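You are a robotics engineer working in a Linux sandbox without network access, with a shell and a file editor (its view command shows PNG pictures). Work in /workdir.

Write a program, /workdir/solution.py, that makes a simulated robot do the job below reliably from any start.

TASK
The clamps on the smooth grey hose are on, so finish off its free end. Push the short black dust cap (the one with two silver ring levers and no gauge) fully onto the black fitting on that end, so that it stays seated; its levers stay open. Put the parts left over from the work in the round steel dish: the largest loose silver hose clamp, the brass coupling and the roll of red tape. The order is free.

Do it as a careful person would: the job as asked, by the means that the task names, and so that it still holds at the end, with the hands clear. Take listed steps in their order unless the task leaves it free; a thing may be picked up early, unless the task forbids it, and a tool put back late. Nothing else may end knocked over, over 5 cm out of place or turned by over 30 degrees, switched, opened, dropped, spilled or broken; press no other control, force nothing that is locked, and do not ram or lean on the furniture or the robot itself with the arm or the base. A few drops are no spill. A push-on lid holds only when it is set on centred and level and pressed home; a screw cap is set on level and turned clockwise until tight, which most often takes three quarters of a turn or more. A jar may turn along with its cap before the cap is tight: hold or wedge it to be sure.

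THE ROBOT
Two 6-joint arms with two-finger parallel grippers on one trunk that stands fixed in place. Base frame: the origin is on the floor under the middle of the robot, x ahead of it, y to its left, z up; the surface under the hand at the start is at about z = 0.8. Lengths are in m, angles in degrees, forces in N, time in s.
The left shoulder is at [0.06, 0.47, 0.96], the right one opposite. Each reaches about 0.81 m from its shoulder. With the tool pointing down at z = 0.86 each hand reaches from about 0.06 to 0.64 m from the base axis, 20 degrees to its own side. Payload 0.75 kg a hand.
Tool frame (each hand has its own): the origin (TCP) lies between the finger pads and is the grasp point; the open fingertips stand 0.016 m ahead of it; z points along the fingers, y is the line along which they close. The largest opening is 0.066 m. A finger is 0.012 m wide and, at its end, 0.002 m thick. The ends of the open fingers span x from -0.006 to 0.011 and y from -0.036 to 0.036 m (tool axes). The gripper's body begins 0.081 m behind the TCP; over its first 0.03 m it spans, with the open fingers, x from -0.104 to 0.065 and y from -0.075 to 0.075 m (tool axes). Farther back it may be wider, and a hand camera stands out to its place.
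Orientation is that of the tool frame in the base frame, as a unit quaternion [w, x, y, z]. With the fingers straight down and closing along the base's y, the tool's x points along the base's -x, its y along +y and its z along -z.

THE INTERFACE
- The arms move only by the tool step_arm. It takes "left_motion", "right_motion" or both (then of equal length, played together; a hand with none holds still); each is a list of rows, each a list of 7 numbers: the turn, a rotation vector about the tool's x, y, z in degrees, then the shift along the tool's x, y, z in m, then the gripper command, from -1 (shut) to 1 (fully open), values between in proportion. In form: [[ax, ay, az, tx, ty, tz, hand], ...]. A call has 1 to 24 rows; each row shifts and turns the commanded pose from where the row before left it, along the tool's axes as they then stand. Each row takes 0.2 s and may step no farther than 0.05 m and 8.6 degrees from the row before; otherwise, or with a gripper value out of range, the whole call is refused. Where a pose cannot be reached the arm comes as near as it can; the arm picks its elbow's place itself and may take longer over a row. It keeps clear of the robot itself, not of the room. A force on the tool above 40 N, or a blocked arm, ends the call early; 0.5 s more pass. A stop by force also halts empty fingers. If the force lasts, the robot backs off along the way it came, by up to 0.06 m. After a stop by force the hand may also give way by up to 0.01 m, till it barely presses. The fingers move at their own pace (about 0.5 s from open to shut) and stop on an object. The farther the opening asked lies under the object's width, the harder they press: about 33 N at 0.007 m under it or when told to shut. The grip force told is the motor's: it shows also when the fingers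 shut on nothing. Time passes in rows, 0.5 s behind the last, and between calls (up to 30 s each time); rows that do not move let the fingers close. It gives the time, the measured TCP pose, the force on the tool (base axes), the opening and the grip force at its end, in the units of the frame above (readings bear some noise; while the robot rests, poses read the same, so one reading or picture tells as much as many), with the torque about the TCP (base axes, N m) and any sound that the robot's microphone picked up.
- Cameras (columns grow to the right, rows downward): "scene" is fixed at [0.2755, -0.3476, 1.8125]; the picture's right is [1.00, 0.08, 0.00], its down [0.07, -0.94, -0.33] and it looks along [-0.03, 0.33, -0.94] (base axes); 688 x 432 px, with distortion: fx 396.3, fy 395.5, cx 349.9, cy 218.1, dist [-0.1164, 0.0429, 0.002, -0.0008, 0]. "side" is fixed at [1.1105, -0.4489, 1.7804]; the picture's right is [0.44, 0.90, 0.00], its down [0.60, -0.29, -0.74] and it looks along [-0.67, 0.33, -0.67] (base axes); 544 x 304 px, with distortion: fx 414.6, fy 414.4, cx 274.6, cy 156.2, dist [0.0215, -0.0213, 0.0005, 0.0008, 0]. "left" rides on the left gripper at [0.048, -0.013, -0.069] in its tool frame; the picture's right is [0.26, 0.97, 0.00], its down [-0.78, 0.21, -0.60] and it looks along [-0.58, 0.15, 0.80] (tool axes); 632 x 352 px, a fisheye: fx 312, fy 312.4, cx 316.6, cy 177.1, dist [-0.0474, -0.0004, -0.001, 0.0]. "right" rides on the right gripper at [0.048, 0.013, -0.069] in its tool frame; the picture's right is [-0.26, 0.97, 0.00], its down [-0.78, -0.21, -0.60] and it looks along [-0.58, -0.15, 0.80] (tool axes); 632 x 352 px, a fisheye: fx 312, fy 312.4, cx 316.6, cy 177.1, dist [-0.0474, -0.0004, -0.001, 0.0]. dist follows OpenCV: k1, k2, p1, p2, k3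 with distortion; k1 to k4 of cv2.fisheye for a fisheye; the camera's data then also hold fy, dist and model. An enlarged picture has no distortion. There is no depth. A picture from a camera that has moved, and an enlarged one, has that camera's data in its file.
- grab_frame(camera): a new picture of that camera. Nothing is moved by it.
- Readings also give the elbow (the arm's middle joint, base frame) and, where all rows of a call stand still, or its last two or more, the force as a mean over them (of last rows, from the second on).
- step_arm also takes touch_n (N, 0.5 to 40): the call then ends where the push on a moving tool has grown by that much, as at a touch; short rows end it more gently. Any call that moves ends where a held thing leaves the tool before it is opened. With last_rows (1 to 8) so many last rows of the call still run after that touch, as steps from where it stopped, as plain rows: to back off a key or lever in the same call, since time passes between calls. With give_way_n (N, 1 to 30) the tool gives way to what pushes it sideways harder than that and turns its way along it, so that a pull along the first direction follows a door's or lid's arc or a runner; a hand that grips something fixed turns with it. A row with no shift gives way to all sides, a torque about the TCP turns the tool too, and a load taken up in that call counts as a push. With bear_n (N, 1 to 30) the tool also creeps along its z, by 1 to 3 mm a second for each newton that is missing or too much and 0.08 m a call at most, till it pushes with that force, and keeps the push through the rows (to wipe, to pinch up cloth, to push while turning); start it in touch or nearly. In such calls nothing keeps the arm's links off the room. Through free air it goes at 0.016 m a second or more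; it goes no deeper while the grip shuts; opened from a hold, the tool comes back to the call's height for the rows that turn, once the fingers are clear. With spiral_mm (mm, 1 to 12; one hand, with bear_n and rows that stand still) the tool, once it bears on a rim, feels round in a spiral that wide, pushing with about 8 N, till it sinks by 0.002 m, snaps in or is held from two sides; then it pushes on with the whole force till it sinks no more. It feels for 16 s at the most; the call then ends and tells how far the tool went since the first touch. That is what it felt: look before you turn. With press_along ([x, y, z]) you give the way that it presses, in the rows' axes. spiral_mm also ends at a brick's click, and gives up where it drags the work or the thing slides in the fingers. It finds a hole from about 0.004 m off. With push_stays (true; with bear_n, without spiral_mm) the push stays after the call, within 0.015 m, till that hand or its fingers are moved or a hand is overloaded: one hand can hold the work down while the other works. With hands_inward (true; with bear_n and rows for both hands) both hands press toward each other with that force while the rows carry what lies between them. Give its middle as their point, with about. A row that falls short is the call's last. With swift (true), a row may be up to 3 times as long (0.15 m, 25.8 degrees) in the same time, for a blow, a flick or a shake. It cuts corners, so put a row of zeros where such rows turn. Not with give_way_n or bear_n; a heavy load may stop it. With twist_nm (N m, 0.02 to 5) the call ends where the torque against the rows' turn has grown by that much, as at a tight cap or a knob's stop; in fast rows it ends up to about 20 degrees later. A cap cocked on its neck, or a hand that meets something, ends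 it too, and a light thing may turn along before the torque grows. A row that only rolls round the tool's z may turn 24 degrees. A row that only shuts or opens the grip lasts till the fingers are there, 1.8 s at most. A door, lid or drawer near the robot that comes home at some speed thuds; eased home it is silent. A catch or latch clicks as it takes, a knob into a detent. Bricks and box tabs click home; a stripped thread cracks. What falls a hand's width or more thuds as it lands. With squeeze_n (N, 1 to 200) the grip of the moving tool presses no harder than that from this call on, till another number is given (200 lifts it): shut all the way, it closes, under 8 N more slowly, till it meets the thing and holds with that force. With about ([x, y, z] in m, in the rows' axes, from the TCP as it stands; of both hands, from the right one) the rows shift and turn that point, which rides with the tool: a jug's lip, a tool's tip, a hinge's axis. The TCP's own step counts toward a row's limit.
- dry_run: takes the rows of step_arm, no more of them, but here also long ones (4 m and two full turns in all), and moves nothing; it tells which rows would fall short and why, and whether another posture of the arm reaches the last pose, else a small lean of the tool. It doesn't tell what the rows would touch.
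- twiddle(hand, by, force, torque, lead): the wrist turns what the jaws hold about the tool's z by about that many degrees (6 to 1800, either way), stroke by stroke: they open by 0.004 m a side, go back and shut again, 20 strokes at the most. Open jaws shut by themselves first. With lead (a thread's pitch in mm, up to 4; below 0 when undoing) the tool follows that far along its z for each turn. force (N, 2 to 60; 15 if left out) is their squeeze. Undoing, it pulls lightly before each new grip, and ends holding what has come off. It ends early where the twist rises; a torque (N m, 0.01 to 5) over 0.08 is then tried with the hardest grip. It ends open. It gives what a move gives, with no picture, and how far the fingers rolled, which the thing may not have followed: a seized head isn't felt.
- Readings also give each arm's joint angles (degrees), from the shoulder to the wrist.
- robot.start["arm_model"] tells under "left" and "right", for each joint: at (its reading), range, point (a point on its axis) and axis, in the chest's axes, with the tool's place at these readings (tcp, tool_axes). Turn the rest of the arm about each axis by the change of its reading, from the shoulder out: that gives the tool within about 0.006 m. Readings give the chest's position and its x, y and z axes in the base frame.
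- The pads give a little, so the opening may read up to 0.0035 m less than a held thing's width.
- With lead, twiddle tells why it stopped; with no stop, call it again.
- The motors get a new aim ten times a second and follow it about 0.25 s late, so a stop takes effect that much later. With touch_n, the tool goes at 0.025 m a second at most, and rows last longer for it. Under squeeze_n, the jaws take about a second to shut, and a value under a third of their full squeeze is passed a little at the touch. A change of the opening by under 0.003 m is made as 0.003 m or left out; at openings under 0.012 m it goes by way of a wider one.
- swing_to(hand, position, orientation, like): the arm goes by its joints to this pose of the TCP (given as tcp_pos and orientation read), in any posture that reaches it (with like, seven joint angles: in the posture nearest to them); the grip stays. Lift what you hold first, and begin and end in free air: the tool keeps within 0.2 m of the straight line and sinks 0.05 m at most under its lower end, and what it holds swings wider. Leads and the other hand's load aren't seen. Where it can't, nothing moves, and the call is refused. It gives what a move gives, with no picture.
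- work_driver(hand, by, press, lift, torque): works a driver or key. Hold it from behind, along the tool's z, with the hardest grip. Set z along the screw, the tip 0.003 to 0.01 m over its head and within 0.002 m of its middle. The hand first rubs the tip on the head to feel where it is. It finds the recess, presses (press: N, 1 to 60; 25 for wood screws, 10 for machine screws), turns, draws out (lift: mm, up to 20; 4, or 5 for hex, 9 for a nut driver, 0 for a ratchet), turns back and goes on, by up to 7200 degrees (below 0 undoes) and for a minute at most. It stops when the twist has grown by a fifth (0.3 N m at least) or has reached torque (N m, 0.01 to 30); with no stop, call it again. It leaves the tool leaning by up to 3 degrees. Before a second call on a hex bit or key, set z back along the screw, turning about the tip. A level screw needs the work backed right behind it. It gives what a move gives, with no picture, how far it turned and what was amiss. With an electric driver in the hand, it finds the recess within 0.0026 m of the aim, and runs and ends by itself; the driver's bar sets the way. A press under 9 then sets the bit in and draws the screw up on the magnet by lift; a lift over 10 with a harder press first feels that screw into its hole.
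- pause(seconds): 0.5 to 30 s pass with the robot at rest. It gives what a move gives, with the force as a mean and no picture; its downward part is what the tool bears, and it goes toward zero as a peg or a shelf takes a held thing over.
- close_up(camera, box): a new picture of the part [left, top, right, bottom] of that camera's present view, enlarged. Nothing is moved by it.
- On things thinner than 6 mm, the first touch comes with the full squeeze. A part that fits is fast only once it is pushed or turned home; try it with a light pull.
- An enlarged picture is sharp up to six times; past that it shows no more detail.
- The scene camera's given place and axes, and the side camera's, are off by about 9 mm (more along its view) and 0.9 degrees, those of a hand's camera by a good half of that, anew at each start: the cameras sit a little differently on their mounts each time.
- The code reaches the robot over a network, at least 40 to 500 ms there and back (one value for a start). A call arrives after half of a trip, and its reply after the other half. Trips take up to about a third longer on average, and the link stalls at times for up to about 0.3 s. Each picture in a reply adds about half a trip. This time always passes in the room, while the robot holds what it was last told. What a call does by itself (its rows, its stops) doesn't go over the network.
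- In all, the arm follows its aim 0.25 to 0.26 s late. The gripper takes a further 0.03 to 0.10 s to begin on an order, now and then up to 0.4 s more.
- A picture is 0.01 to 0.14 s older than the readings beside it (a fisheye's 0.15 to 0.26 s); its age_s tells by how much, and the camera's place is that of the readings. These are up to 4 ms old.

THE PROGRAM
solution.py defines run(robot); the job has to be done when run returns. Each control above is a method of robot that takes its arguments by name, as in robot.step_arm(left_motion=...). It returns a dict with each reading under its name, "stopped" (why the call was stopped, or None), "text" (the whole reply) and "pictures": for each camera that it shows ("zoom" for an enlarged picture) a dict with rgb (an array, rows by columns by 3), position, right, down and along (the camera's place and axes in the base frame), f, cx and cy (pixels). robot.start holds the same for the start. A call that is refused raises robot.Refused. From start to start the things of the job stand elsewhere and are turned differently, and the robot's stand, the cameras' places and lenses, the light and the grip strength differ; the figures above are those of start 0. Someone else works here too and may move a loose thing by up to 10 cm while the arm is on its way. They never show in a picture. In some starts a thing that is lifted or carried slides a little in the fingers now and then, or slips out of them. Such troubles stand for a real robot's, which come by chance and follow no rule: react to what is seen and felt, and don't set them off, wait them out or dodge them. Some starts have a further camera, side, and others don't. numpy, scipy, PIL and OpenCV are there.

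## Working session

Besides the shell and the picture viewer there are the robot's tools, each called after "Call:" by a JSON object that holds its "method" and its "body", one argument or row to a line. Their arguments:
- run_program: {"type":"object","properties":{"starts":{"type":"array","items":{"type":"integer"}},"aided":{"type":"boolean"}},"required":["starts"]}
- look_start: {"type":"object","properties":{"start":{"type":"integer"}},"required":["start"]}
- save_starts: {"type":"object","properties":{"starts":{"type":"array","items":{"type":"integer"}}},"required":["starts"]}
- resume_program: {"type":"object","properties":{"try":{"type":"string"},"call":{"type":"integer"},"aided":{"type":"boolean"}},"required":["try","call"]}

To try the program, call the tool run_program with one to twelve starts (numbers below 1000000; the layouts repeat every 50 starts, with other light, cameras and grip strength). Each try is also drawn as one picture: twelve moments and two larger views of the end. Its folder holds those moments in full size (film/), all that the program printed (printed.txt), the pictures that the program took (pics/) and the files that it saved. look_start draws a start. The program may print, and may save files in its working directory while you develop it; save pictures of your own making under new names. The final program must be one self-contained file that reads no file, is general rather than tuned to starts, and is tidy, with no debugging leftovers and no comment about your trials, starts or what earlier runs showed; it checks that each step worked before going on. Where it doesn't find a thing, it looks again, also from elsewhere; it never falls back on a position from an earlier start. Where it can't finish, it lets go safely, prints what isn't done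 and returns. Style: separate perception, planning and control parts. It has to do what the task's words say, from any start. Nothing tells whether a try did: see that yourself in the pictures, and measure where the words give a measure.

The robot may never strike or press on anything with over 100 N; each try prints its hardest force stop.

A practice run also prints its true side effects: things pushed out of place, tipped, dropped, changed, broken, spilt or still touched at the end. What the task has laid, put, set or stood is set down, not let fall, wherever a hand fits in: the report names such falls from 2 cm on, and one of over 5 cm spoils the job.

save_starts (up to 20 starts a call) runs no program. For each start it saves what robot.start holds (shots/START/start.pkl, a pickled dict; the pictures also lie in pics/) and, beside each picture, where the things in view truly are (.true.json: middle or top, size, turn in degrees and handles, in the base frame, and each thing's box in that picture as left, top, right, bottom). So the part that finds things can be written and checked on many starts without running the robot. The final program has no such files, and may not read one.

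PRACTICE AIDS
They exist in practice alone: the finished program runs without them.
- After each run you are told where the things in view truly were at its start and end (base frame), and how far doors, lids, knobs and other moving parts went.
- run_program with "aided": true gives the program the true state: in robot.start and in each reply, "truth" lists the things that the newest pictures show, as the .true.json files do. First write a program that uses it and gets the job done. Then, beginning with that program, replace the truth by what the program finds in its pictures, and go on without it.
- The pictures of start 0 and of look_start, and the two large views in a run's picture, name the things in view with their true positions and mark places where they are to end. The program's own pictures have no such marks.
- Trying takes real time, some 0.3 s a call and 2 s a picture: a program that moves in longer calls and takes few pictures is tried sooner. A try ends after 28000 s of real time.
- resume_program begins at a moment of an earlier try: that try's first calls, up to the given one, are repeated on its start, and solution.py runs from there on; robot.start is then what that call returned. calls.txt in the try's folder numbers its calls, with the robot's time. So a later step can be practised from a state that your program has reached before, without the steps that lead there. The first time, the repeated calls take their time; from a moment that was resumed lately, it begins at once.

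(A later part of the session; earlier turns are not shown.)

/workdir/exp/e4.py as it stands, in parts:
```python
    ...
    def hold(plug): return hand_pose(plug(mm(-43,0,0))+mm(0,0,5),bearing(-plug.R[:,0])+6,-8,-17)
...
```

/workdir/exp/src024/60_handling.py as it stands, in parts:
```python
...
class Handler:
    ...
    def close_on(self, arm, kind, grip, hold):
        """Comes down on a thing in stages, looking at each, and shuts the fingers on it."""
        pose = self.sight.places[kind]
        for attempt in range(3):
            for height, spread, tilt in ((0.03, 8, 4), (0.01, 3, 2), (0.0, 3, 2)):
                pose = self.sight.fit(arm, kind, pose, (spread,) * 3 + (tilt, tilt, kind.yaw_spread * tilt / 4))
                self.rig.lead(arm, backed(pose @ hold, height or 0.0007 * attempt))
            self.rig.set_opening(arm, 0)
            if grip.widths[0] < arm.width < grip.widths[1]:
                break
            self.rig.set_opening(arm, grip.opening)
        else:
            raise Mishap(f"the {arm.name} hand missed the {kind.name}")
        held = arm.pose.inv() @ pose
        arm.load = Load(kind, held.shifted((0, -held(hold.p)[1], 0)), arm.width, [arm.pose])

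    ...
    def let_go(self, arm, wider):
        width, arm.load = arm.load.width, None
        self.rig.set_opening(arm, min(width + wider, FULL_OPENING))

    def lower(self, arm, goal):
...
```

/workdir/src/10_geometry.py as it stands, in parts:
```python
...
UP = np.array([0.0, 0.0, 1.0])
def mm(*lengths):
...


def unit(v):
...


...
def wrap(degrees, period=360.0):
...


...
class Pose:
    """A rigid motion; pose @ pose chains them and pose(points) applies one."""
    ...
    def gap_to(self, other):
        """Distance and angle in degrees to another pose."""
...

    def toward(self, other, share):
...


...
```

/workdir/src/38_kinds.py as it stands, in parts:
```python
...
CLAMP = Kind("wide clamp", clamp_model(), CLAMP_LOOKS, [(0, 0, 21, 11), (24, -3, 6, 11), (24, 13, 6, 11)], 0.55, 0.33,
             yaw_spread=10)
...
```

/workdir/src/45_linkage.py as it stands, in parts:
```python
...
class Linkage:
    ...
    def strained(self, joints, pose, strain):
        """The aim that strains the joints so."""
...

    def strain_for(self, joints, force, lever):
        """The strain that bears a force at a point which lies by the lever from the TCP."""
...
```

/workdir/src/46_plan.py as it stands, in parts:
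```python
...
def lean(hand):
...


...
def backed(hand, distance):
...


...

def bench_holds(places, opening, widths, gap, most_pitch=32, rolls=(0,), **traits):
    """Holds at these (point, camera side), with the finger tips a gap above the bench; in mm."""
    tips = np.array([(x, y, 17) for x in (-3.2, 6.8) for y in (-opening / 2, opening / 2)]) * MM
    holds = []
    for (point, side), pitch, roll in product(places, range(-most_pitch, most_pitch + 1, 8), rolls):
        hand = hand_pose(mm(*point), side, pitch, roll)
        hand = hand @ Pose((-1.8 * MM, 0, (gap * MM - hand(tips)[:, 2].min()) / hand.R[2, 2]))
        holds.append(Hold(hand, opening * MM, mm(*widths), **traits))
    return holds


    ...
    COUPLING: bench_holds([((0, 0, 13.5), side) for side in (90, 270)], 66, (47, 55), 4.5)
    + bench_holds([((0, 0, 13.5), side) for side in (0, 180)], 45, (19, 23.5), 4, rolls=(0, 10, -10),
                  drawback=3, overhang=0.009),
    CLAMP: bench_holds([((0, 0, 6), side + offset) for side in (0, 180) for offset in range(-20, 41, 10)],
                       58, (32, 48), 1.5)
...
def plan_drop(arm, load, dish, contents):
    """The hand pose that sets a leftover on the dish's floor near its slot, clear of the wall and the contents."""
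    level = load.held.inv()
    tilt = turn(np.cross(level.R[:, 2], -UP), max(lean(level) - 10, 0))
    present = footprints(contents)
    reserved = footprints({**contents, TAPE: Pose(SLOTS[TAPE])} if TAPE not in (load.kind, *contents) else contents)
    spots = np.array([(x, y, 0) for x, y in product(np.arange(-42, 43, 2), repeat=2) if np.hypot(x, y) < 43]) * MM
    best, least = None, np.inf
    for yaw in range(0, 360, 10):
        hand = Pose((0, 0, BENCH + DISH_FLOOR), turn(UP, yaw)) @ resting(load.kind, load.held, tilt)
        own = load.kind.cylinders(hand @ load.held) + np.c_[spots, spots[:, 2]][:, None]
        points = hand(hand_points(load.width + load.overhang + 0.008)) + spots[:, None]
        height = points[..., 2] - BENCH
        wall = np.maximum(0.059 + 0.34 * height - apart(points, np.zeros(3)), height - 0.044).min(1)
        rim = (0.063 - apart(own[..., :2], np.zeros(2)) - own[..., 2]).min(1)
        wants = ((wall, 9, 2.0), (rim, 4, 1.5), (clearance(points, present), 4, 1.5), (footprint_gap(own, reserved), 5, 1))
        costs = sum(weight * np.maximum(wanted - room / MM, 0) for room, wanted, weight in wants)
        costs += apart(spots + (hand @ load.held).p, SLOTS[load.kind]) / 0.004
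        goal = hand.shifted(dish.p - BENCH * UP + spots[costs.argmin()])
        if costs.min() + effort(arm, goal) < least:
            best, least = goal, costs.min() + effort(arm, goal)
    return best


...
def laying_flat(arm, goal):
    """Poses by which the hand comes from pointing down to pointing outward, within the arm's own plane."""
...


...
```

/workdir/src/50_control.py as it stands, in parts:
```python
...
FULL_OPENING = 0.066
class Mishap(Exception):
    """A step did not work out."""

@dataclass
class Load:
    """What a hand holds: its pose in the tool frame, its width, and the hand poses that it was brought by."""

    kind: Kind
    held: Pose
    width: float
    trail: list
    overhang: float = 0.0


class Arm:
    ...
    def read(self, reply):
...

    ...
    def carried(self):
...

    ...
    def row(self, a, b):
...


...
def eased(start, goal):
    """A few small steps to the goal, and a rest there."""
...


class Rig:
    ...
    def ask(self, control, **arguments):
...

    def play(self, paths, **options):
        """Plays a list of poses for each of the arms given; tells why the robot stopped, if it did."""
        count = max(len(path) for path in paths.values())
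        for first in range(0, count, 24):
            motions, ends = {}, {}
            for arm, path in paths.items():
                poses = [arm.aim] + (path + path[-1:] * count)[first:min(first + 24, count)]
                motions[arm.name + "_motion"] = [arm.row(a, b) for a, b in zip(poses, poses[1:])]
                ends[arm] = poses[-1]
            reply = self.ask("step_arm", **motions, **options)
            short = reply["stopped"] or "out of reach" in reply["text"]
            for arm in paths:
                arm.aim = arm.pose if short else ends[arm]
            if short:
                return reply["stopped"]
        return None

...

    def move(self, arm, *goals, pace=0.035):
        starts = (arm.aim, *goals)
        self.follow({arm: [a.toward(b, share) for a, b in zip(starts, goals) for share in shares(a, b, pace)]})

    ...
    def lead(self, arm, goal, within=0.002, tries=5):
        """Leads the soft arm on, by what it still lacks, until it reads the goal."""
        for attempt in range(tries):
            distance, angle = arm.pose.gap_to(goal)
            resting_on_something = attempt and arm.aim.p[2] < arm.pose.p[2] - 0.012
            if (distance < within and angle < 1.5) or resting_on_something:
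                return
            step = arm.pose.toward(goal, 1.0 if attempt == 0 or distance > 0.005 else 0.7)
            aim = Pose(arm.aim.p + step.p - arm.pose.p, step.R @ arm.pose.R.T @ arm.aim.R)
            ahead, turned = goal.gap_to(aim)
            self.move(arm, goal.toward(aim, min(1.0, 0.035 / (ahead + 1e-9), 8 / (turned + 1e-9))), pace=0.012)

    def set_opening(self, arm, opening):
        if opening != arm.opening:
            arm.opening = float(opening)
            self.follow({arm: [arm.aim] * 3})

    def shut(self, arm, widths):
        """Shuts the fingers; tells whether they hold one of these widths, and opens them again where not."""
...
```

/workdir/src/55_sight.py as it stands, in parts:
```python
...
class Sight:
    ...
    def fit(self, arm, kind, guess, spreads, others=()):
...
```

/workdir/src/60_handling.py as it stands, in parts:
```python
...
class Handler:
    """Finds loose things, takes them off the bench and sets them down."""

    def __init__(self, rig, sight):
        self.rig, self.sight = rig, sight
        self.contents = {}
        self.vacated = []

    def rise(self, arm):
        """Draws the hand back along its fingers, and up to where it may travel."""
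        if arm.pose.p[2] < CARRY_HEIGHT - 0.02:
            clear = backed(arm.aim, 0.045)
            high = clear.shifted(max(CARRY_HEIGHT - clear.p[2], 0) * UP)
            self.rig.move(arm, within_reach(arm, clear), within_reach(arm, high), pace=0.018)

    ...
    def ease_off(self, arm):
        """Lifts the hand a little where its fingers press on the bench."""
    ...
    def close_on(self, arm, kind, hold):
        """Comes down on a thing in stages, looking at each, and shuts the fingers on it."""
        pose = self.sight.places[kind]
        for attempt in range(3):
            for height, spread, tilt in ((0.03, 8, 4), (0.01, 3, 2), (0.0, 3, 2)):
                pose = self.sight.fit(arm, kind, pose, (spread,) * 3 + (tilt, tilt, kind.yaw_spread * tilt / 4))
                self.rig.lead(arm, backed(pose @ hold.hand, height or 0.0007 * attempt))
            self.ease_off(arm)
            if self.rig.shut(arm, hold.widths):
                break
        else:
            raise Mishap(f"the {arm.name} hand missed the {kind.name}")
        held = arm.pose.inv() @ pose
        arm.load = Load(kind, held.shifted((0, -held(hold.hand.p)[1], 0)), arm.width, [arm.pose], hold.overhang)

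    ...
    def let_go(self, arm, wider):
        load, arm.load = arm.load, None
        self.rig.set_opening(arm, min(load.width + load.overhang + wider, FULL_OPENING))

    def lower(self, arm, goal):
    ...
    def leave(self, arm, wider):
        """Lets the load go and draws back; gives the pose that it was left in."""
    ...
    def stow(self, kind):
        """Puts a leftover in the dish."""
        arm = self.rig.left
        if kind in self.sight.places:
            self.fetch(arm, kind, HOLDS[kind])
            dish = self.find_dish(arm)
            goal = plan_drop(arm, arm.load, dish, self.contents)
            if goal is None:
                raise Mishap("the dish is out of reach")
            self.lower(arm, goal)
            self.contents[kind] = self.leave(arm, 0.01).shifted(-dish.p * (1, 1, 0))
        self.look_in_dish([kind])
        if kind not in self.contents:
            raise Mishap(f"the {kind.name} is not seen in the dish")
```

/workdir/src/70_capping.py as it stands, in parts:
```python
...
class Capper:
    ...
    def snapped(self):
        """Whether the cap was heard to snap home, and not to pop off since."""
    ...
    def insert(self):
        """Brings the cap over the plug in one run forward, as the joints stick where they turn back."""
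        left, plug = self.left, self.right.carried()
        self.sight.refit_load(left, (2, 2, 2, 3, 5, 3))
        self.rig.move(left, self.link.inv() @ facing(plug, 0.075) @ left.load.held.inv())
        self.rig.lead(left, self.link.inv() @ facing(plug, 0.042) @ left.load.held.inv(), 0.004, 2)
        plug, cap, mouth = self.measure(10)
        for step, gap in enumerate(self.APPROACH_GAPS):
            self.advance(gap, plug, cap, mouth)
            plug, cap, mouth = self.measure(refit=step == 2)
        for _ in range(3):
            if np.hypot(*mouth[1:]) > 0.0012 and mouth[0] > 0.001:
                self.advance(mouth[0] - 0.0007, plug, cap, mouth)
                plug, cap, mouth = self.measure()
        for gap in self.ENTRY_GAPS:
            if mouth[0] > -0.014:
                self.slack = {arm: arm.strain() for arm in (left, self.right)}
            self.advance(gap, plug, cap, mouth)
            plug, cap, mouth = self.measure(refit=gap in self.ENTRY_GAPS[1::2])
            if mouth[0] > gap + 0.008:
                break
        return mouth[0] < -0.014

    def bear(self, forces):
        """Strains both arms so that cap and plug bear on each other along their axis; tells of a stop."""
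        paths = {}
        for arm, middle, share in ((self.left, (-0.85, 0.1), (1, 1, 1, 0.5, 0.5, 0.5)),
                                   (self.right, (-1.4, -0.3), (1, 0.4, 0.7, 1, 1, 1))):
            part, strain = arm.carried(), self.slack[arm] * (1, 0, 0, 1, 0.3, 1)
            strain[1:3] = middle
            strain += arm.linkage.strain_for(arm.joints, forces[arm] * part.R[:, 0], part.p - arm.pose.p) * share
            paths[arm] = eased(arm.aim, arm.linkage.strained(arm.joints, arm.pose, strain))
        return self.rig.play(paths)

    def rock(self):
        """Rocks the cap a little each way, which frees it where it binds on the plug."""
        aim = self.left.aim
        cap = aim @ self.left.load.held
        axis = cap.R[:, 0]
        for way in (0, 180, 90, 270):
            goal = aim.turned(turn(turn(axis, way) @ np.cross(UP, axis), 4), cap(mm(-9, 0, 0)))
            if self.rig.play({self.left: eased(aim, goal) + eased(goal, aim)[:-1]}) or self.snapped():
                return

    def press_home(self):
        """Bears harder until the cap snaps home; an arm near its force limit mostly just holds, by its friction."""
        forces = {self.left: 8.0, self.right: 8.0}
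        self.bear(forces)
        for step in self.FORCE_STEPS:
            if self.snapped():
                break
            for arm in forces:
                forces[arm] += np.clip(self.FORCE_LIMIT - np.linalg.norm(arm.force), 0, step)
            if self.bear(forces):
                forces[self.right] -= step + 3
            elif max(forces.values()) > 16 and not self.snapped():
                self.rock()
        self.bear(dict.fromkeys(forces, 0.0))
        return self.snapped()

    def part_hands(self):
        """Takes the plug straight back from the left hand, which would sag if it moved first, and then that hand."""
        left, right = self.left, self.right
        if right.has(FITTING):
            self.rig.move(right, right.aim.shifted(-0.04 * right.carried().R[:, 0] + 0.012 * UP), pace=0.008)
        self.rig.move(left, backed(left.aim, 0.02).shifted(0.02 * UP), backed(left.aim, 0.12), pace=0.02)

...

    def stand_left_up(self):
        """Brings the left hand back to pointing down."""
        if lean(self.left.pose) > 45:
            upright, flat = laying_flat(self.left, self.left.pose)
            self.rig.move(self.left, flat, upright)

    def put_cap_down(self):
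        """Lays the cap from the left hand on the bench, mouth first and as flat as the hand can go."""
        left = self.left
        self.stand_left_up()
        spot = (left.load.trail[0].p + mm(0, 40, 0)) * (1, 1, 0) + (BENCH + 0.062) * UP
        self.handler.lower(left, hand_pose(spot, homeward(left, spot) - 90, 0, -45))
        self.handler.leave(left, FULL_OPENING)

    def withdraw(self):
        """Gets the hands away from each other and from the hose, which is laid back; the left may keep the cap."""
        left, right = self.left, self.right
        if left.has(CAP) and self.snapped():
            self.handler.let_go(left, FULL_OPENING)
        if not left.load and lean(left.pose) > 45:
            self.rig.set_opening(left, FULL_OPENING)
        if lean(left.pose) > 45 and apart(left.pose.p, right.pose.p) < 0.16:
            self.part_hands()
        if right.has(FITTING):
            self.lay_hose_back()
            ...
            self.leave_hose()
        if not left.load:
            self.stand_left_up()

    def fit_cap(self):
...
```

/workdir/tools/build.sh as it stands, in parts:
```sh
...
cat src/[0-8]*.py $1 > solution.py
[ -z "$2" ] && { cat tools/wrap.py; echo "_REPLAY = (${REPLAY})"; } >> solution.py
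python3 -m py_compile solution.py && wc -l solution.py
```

View /workdir/v/a.png

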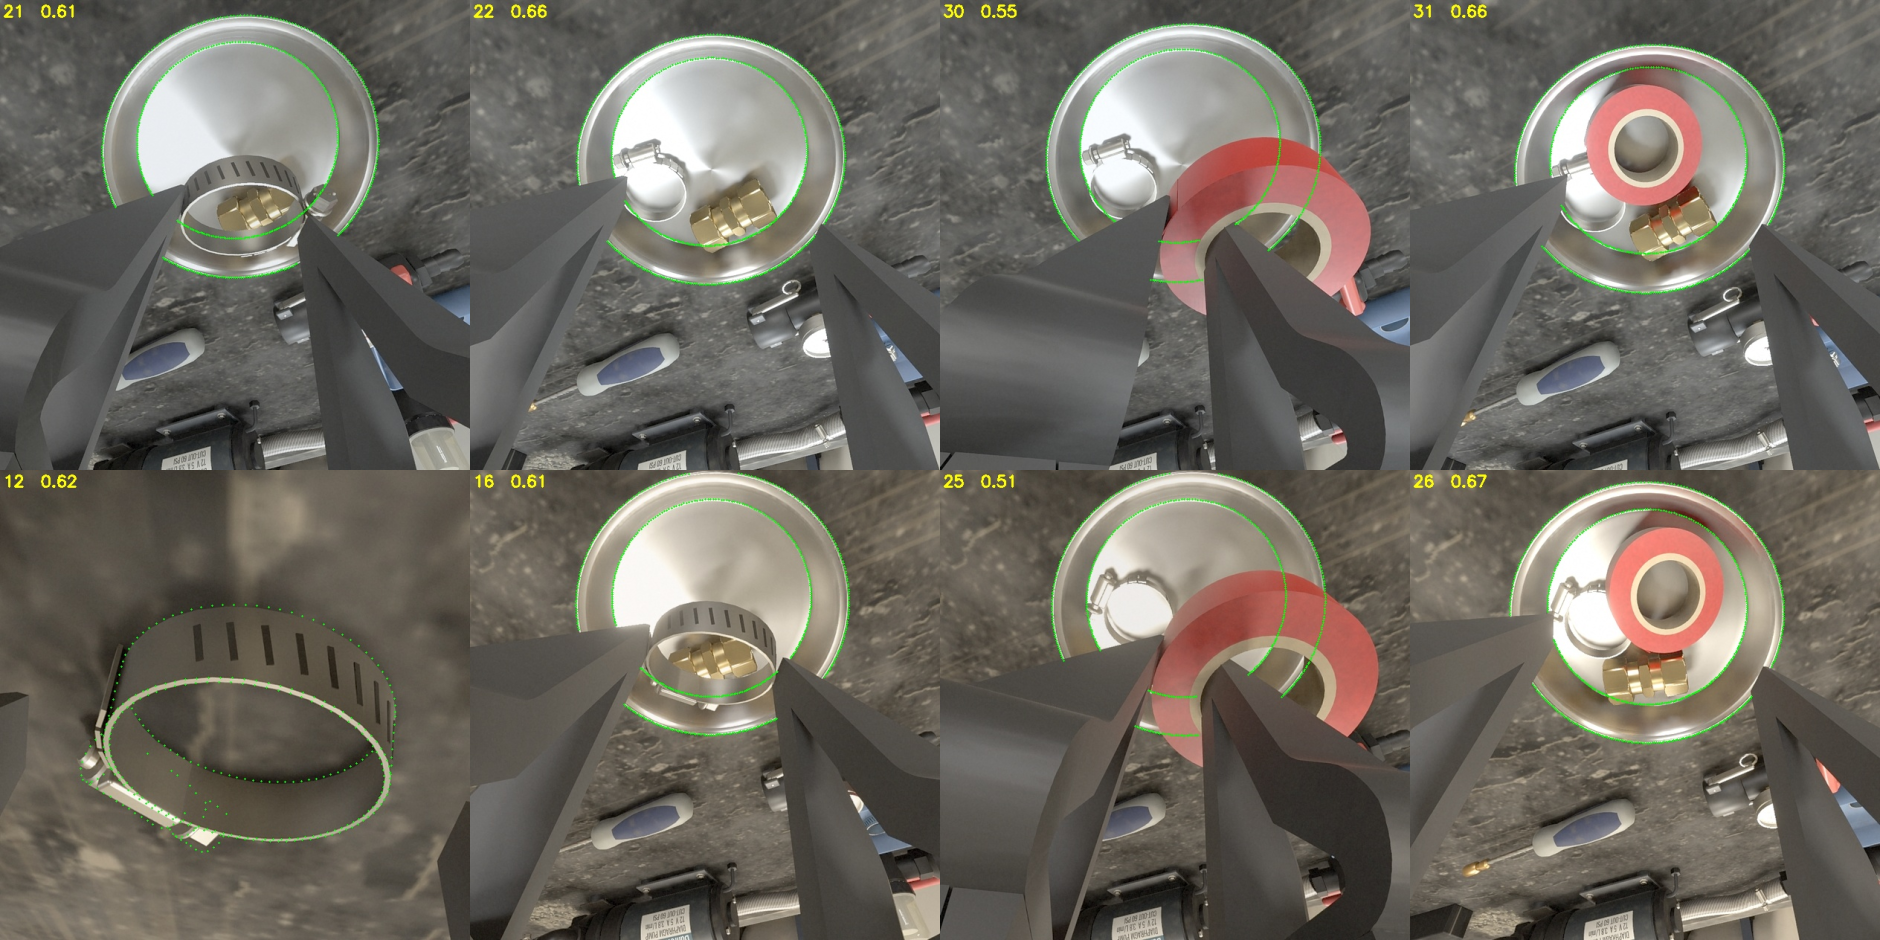

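```bash
cd /workdir && cat > tools/sub.py <<'E'
def sub(path, old, new, count=1):
    s=open(path).read()
    assert old in s, (path, old)
    open(path,'w').write(s.replace(old,new,count))
def between(path, a, b, new):
    s=open(path).read(); i=s.index(a); j=s.index(b,i)
    open(path,'w').write(s[:i]+new+s[j:])
G='src/10_geometry.py'; F='src/20_fit.py'; M='src/30_models.py'; V='src/35_survey.py'; KI='src/38_kinds.py'; P='src/46_plan.py'; C='src/50_control.py'; S='src/55_sight.py'; H='src/60_handling.py'; K='src/70_capping.py'; J='src/90_main.py'; W='tools/wrap.py'
E
python3 - <<'E'
exec(open('tools/sub.py').read())
between(P,'@dataclass\nclass Hold','def bench_holds','''@dataclass
class Hold:
    """A hand's pose in a thing's frame, the opening to come with, the widths it should read, and its drawback."""

    hand: Pose
    opening: float
    widths: tuple
    drawback: float = 0.0


''')
sub(P,"rolls=(0,), **traits):","rolls=(0,), drawback=0.0):")
sub(P,"mm(*widths), **traits))","mm(*widths), drawback))")
between(P,'    + bench_holds([((0, 0, 13.5), side) for side in (0, 180)]','    CLAMP: bench','''    + bench_holds(product([(-18, 0, 13.5), (18, 0, 13.5)], (0, 180)), 47, (24, 34), 3.5, rolls=(0, 10, -10), drawback=2),
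''')
sub(P,"load.width + load.overhang + 0.008","load.width + 0.012")
sub(C,"    overhang: float = 0.0\n","")
sub(H,", [arm.pose], hold.overhang)",", [arm.pose])")
sub(H,'''        load, arm.load = arm.load, None
        self.rig.set_opening(arm, min(load.width + load.overhang + wider, FULL_OPENING))
''','''        width, arm.load = arm.load.width, None
        self.rig.set_opening(arm, min(width + wider, FULL_OPENING))
''')
sub(H,"self.leave(arm, 0.01).shifted","self.leave(arm, 0.012).shifted")
between(H,'        for attempt in range(3):\n            for height','        else:\n','''        for attempt in range(3):
            for height, spread, tilt, within in self.STAGES:
                pose = self.sight.fit(arm, kind, pose, (spread,) * 3 + (tilt, tilt, kind.yaw_spread * tilt / 4))
                goal = backed(pose @ hold.hand, height or 0.0007 * attempt)
                self.rig.lead(arm, goal, within, 4 if height else 12)
            self.ease_off(arm)
            if arm.pose.gap_to(goal)[0] < 0.004 * (1 + attempt) and self.rig.shut(arm, hold.widths):
                break
''')
sub(H,'''    """Finds loose things, takes them off the bench and sets them down."""

''','''    """Finds loose things, takes them off the bench and sets them down."""

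    # Height over the hold, the spreads of the look before (mm, degrees), and how near the hand has to come.
    STAGES = ((0.03, 8, 4, 0.004), (0.01, 3, 2, 0.003), (0.0, 3, 2, 0.002))

''')
between(C,'    def play(self','    def move(self','''    def play(self, paths):
        """Plays a list of poses for each of the arms given; tells why the robot stopped, if it did."""
        count = max(len(path) for path in paths.values())
        for first in range(0, count, 24):
            motions, ends = {}, {}
            for arm, path in paths.items():
                poses = [arm.aim] + (path + path[-1:] * count)[first:min(first + 24, count)]
                motions[arm.name + "_motion"] = [arm.row(a, b) for a, b in zip(poses, poses[1:])]
                ends[arm] = poses[-1]
            reply = self.ask("step_arm", **motions)
            short = reply["stopped"] or "out of reach" in reply["text"]
            for arm in paths:
                arm.aim = arm.pose if short else ends[arm]
            self.check_loads()
            if short:
                return reply["stopped"]
        return None

    def check_loads(self):
        for arm in self.arms.values():
            if arm.load and arm.width < 0.5 * arm.load.width:
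                name, arm.load = arm.load.kind.name, None
                raise Mishap(f"the {name} slipped out of the {arm.name} hand")

    def follow(self, paths):
        """Plays paths that nothing should stop."""
        stopped = self.play(paths)
        if stopped:
            raise Mishap(stopped)

''')
between(C,'        for attempt in range(tries):\n            distance, angle','            aim = Pose(arm.aim.p','''        before = 0.0
        for attempt in range(tries):
            distance, angle = arm.pose.gap_to(goal)
            resting_on_something = attempt and arm.aim.p[2] < arm.pose.p[2] - 0.012
            if (distance < within and angle < 1.5) or resting_on_something:
                return
            closing_in = distance < min(0.005, 0.8 * before)
            step, before = arm.pose.toward(goal, 0.7 if closing_in else 1.0), distance
''')
sub(C,'''    def set_opening(self''','''    def unwind(self, arm):
        """Swings a wrist that has gone over into its other posture back, to the same pose."""
        base, shoulder, elbow, roll, bend, spin = arm.joints.tolist()
        if abs(roll) > 120:
            x, y, z, w = Rotation.from_matrix(arm.aim.R).as_quat().tolist()
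            self.ask("swing_to", hand=arm.name, position=arm.aim.p.tolist(), orientation=[w, x, y, z],
                     like=[base, shoulder, 0.0, elbow, wrap(roll + 180), -bend, wrap(spin + 180)])

    def set_opening(self''')
# capping
between(K,'    def bear(self','    def rock(','''    def bear(self, forces, giving=0.0):
        """Strains both arms so that cap and plug bear on each other along their axis; tells of a stop."""
        paths = {}
        for arm, middle, share, aside in ((self.left, (-0.85, 0.1), (1, 1, 1, 0.5, 0.5, 0.5), 0.0),
                                          (self.right, (-1.4, -0.3), (1, 0.4, 0.7, 1, 1, 1), giving)):
            part, strain = arm.carried(), self.slack[arm] * (1, 0, 0, 1, 0.3, 1)
            strain[1:3] = middle
            force = forces[arm] * part.R[:, 0] + aside
            strain += arm.linkage.strain_for(arm.joints, force, part.p - arm.pose.p) * share
            paths[arm] = eased(arm.aim, arm.linkage.strained(arm.joints, arm.pose, strain))
        return self.rig.play(paths)

''')
between(K,'    def press_home(','    def part_hands(','''    def press_home(self):
        """Bears harder until the cap snaps home; the right arm gives way to what pushes it sideways."""
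        left, right = self.left, self.right
        forces, giving, plug = {left: 8.0, right: 8.0}, np.zeros(3), right.carried()
        sideways = unit(np.cross(UP, plug.R[:, 0]))
        self.bear(forces)
        for step in self.FORCE_STEPS:
            if self.snapped() or plug.gap_to(right.carried())[0] > 0.04:
                break
            giving += 0.12 * (right.force @ sideways) * sideways
            for arm in forces:
                forces[arm] += np.clip(self.FORCE_LIMIT - np.linalg.norm(arm.force), 0, step)
            forces[left] = min(forces[left], forces[right] + 10)
            if self.bear(forces, giving):
                forces[right] -= 4
            elif max(forces.values()) > 16 and not self.snapped():
                self.rock()
        self.bear(dict.fromkeys(forces, 0.0))
        return self.snapped()

''')
sub(K,'''        for gap in self.ENTRY_GAPS:
            if mouth[0] > -0.014:''','''        if np.hypot(*mouth[1:]) > 0.004:
            return False
        for gap in self.ENTRY_GAPS:
            if mouth[0] > -0.014:''')
between(K,'    def stand_left_up(','    def put_cap_down(','''    def draw_left_in(self, stand_up):
        """Brings the left hand back into its arm's plane, and if asked to, on to pointing down."""
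        if lean(self.left.pose) > 45:
            upright, flat = laying_flat(self.left, self.left.pose)
            self.rig.move(self.left, flat)
            self.rig.unwind(self.left)
            self.rig.move(self.left, upright if stand_up else flat)

''')
sub(K,"        self.stand_left_up()\n        spot","        self.draw_left_in(stand_up=True)\n        spot")
sub(K,"        if not left.load:\n            self.stand_left_up()\n","        self.draw_left_in(stand_up=not left.load)\n")
E
grep -n "stand_left_up\|options" src/5*.py src/[6-9]*.py; sed -n '/^def plan_drop/,/^def free_spots/p' src/46_plan.py
```

```text
def plan_drop(arm, load, dish, contents):
    """The hand pose that sets a leftover on the dish's floor near its slot, clear of the wall and the contents."""
    level = load.held.inv()
    tilt = turn(np.cross(level.R[:, 2], -UP), max(lean(level) - 10, 0))
    present = footprints(contents)
    reserved = footprints({**contents, TAPE: Pose(SLOTS[TAPE])} if TAPE not in (load.kind, *contents) else contents)
    spots = np.array([(x, y, 0) for x, y in product(np.arange(-42, 43, 2), repeat=2) if np.hypot(x, y) < 43]) * MM
    best, least = None, np.inf
    for yaw in range(0, 360, 10):
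        hand = Pose((0, 0, BENCH + DISH_FLOOR), turn(UP, yaw)) @ resting(load.kind, load.held, tilt)
        own = load.kind.cylinders(hand @ load.held) + np.c_[spots, spots[:, 2]][:, None]
        points = hand(hand_points(load.width + 0.012)) + spots[:, None]
        height = points[..., 2] - BENCH
        wall = np.maximum(0.059 + 0.34 * height - apart(points, np.zeros(3)), height - 0.044).min(1)
        rim = (0.063 - apart(own[..., :2], np.zeros(2)) - own[..., 2]).min(1)
        wants = ((wall, 9, 2.0), (rim, 4, 1.5), (clearance(points, present), 4, 1.5), (footprint_gap(own, reserved), 5, 1))
        costs = sum(weight * np.maximum(wanted - room / MM, 0) for room, wanted, weight in wants)
        costs += apart(spots + (hand @ load.held).p, SLOTS[load.kind]) / 0.004
        goal = hand.shifted(dish.p - BENCH * UP + spots[costs.argmin()])
        if costs.min() + effort(arm, goal) < least:
            best, least = goal, costs.min() + effort(arm, goal)
    return best


def free_spots(bench, obstacles):
```

```bash
cd /workdir; ls; wc -l src/*; cat tools/wrap.py; cat tools/build.sh
```

```text
__pycache__
exp
pics
runs
shots
solution.py
src
start0
tools
v
  174 src/10_geometry.py
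  303 src/20_fit.py
   75 src/30_models.py
  158 src/35_survey.py
   36 src/38_kinds.py
   47 src/45_linkage.py
  259 src/46_plan.py
  206 src/50_control.py
  102 src/55_sight.py
  190 src/60_handling.py
  233 src/70_capping.py
   77 src/90_main.py
 1860 total


import pickle as _pickle
import builtins as _b
_dbg = []
def print(*a, **k):
    _dbg.append(' '.join(str(x) for x in a))
    if _dbg[-1].startswith(('While', 'Not done')): _b.print(_dbg[-1][:160])

class _Rec:
    def __init__(s, robot):
        s._r = robot; s.start = robot.start; s.Refused = robot.Refused; s.n = 0; s.old = []
        if _REPLAY:
            s.old = _load(*_REPLAY); s.start = s.old[0][2]
        s.log = [('start', {}, _slim(s.start))]
    def __getattr__(s, name):
        def f(**k):
            if len(s.log) < len(s.old):
                n0, k0, r = s.old[len(s.log)]
                assert n0 == name and (name != 'step_arm' or all(np.allclose(k0[m], k[m], atol=1e-6) for m in k if 'motion' in m)), ('replay differs', len(s.log), n0, name)
            else:
                r = getattr(s._r, name)(**k)
            s.log.append((name, k, _slim(r)))
            if r.get('stopped') or 'out of reach' in r['text'] or 'sound' in r['text'] or 'heard' in r['text']:
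                print('   [%d] %s' % (len(s.log) - 1, name), (r.get('stopped') or '')[:90], [l[:150] for l in r['text'].split('\n') if not l.startswith(('left_', 'right_', 'chest', 'clock', 'left joints', 'right joints', 'stop'))])
            return r
        return f
def _slim(r):
    r = dict(r)
    r['pictures'] = {c: {k: v for k, v in p.items() if k != 'rgb'} for c, p in r.get('pictures', {}).items()}
    return r
_run = run
def run(robot):
    np.set_printoptions(precision=4, suppress=True, linewidth=170)
    rec = _Rec(robot)
    try:
        _run(rec)
    except Exception:
        import traceback; _dbg.append(traceback.format_exc()); _b.print(traceback.format_exc()[-600:])
    finally:
        open('dbg.txt', 'w').write('\n'.join(_dbg) + '\n')
        _pickle.dump(rec.log, open('log.pkl', 'wb'))
_shots = [0]
def note(view, items, guess=None, pose=None, score=0, tag=''):
    im = (255 * (view.rgb[..., ::-1] / 255.) ** 0.6).astype(np.uint8).copy()
    for j, (parts, where, others) in enumerate(items):
        o = Outline(parts, where, view, others)
        for p in view.project(where(o.points))[::2]:
            cv2.circle(im, (int(round(p[0])), int(round(p[1]))), 1, [(0, 255, 0), (255, 100, 255), (255, 255, 0)][j % 3], -1)
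    _shots[0] += 1
    cv2.putText(im, '%d %s %.2f' % (_shots[0], tag, score), (4, 22), 0, 0.7, (0, 255, 255), 2)
    cv2.imwrite('fit%03d.jpg' % _shots[0], im)
    if guess is not None:
        d = (guess.inv() @ pose).vector()
        print('  fit%d %s score %.2f moved' % (_shots[0], tag, score), np.round(d[:3] * 1000, 1), np.round(np.degrees(d[3:]), 1), 'at', np.round(pose.p, 3), 'yaw %.1f pitch %.1f' % (bearing(pose.R[:, 0]), np.degrees(np.arcsin(pose.R[2, 0]))))

def _load(run, count):
    import glob, os
    run = glob.glob('/workdir/runs/%s*' % run)[0]
    L = _pickle.load(open(run + '/log.pkl', 'rb'))
    fs = sorted(f for f in glob.glob(run + '/pics/*.png') if not os.path.basename(f).startswith('000_'))
    calls = [r for n, k, r in L[1:] if r['pictures']]
    rgb = lambda f: cv2.imread(f)[..., ::-1].copy()
    for c, p in L[0][2]['pictures'].items(): p['rgb'] = rgb(run + '/pics/000_%s.png' % c)
    keep = {id(r) for n, k, r in L[:count + 1]}
    for f, r in zip(fs[len(fs) - len(calls):], calls):
        if id(r) in keep:
            for p in r['pictures'].values(): p['rgb'] = rgb(f)
    return L[:count + 1]


def _f(x):
    if isinstance(x, Pose): return '(%s y%.0f p%.0f)' % (' '.join('%.3f' % v for v in x.p), bearing(x.R[:, 0]), np.degrees(np.arcsin(np.clip(x.R[2, 0], -1, 1))))
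    if isinstance(x, Arm): return x.name[0].upper()
    if isinstance(x, Kind): return x.name.split()[-1]
    if isinstance(x, (list, tuple)): return '[' + ' '.join(_f(v) for v in x) + ']'
    if isinstance(x, float): return '%.3f' % x
    if isinstance(x, np.ndarray): return str(np.round(x * 1000, 1))
    return str(x)[:12] if isinstance(x, (int, str, bool, np.bool_)) or x is None else type(x).__name__
def _st(a): return '%s p%s off%s w%.1f q%s s%.3f' % (a.name[0].upper(), np.round(a.pose.p, 3), np.round((a.aim.p - a.pose.p) * 1000), a.width * 1000, np.round(a.joints), stretch(a, a.pose))
def _hook(cls, name, after=None, before=True):
    old = getattr(cls, name)
    def new(self, *a, **k):
        rig = getattr(self, 'rig', self); n = len(rig.robot.log) - 1
        if before: print('[%d] %s %s' % (n, name, ' '.join(_f(x) for x in a)))
        try: r = old(self, *a, **k)
        except Mishap as e:
            if not getattr(e, 'told', 0): e.told = 1; print('   MISHAP in', name, str(e)[:150])
            raise
        if after: print('     [%d] %s: %s' % (len(rig.robot.log) - 1, name, after(self, r, *a, **k)))
        return r
    setattr(cls, name, new)
def _watch(cls):
    old = cls.solve
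    def solve(self, *a, **k):
        pose, score = old(self, *a, **k)
        note(self.view if cls is BrassFitter else self.image.view, [(self.parts, pose, self.others)], self.guess, pose, score); return pose, score
    cls.solve = solve
_watch(EdgeFitter); _watch(BrassFitter)
_find = TopView.find
_scores = []
def _find2(self, pattern, allowed):
    pose, score = _find(self, pattern, allowed); _scores.append('%s %.2f' % ([k.name.split()[-1] for k in KINDS if k.looks is pattern][0], score)); return pose, score
TopView.find = _find2
def _sc():
    best = {}
    for s in _scores: n, v = s.split(); best[n] = max(best.get(n, -9), float(v))
    _scores.clear(); return str(best).replace("'", '')
if 'Sight' in globals():
    _hook(Sight, 'search', lambda s, r, *a: _sc() + ' ' + ' '.join(_f(k) + _f(p) for k, p in s.places.items()), False)
    _hook(Sight, 'spot', lambda s, r, arm, kind: _sc() + _f(s.places[kind]), False)
    for _n in ('look_round', 'inspect', 'stow', 'put_back'): _hook(Handler, _n)
    _hook(Handler, 'close_on', lambda s, r, arm, kind, hold: _st(arm) + ' lean %.0f twist %.0f err %s' % (lean(arm.pose), twist(arm, arm.pose), _f((arm.load.held @ hold.hand).p)) + ' fz%.0f' % arm.force[2], False)
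    _hook(Handler, 'let_go', lambda s, r, arm, w: _st(arm), False)
    _hook(Handler, 'lower', lambda s, r, arm, goal: str(r) + _f(goal) + _f(arm.pose.p - goal.p), False)
    _hook(Handler, 'look_in_dish', lambda s, r, kinds: ' '.join(_f(k) + _f(p) for k, p in s.contents.items()), False)
    for _n in ('hand_over', 'insert', 'rock', 'part_hands', 'lay_hose_back', 'put_cap_down'): _hook(Capper, _n)
    _hook(Capper, 'draw_hose', lambda s, r: _st(s.right) + _f(s.right.carried()) + ' held' + _f(s.right.load.held.p))
    _hook(Capper, 'measure', lambda s, r, *a, **k: 'mouth %s axis %s %s' % (_f(r[2]), np.round(np.degrees((r[0].inv() @ r[1]).R[1:, 0]), 1), _st(s.left)), False)
    _hook(Capper, 'bear', lambda s, r, f: 'f=%d/%d L%s R%s %s' % (*f.values(), *(np.round([l for l in s.rig.robot.log if 'clock' in l[2]][-1][2][h + '_ft_force']) for h in ('left', 'right')), _st(s.right)), False)
#!/bin/bash
# [REPLAY="'013',113"] build.sh main.py [clean]
cd /workdir
cat src/[0-8]*.py $1 > solution.py
[ -z "$2" ] && { cat tools/wrap.py; echo "_REPLAY = (${REPLAY})"; } >> solution.py
python3 -m py_compile solution.py && wc -l solution.py
```

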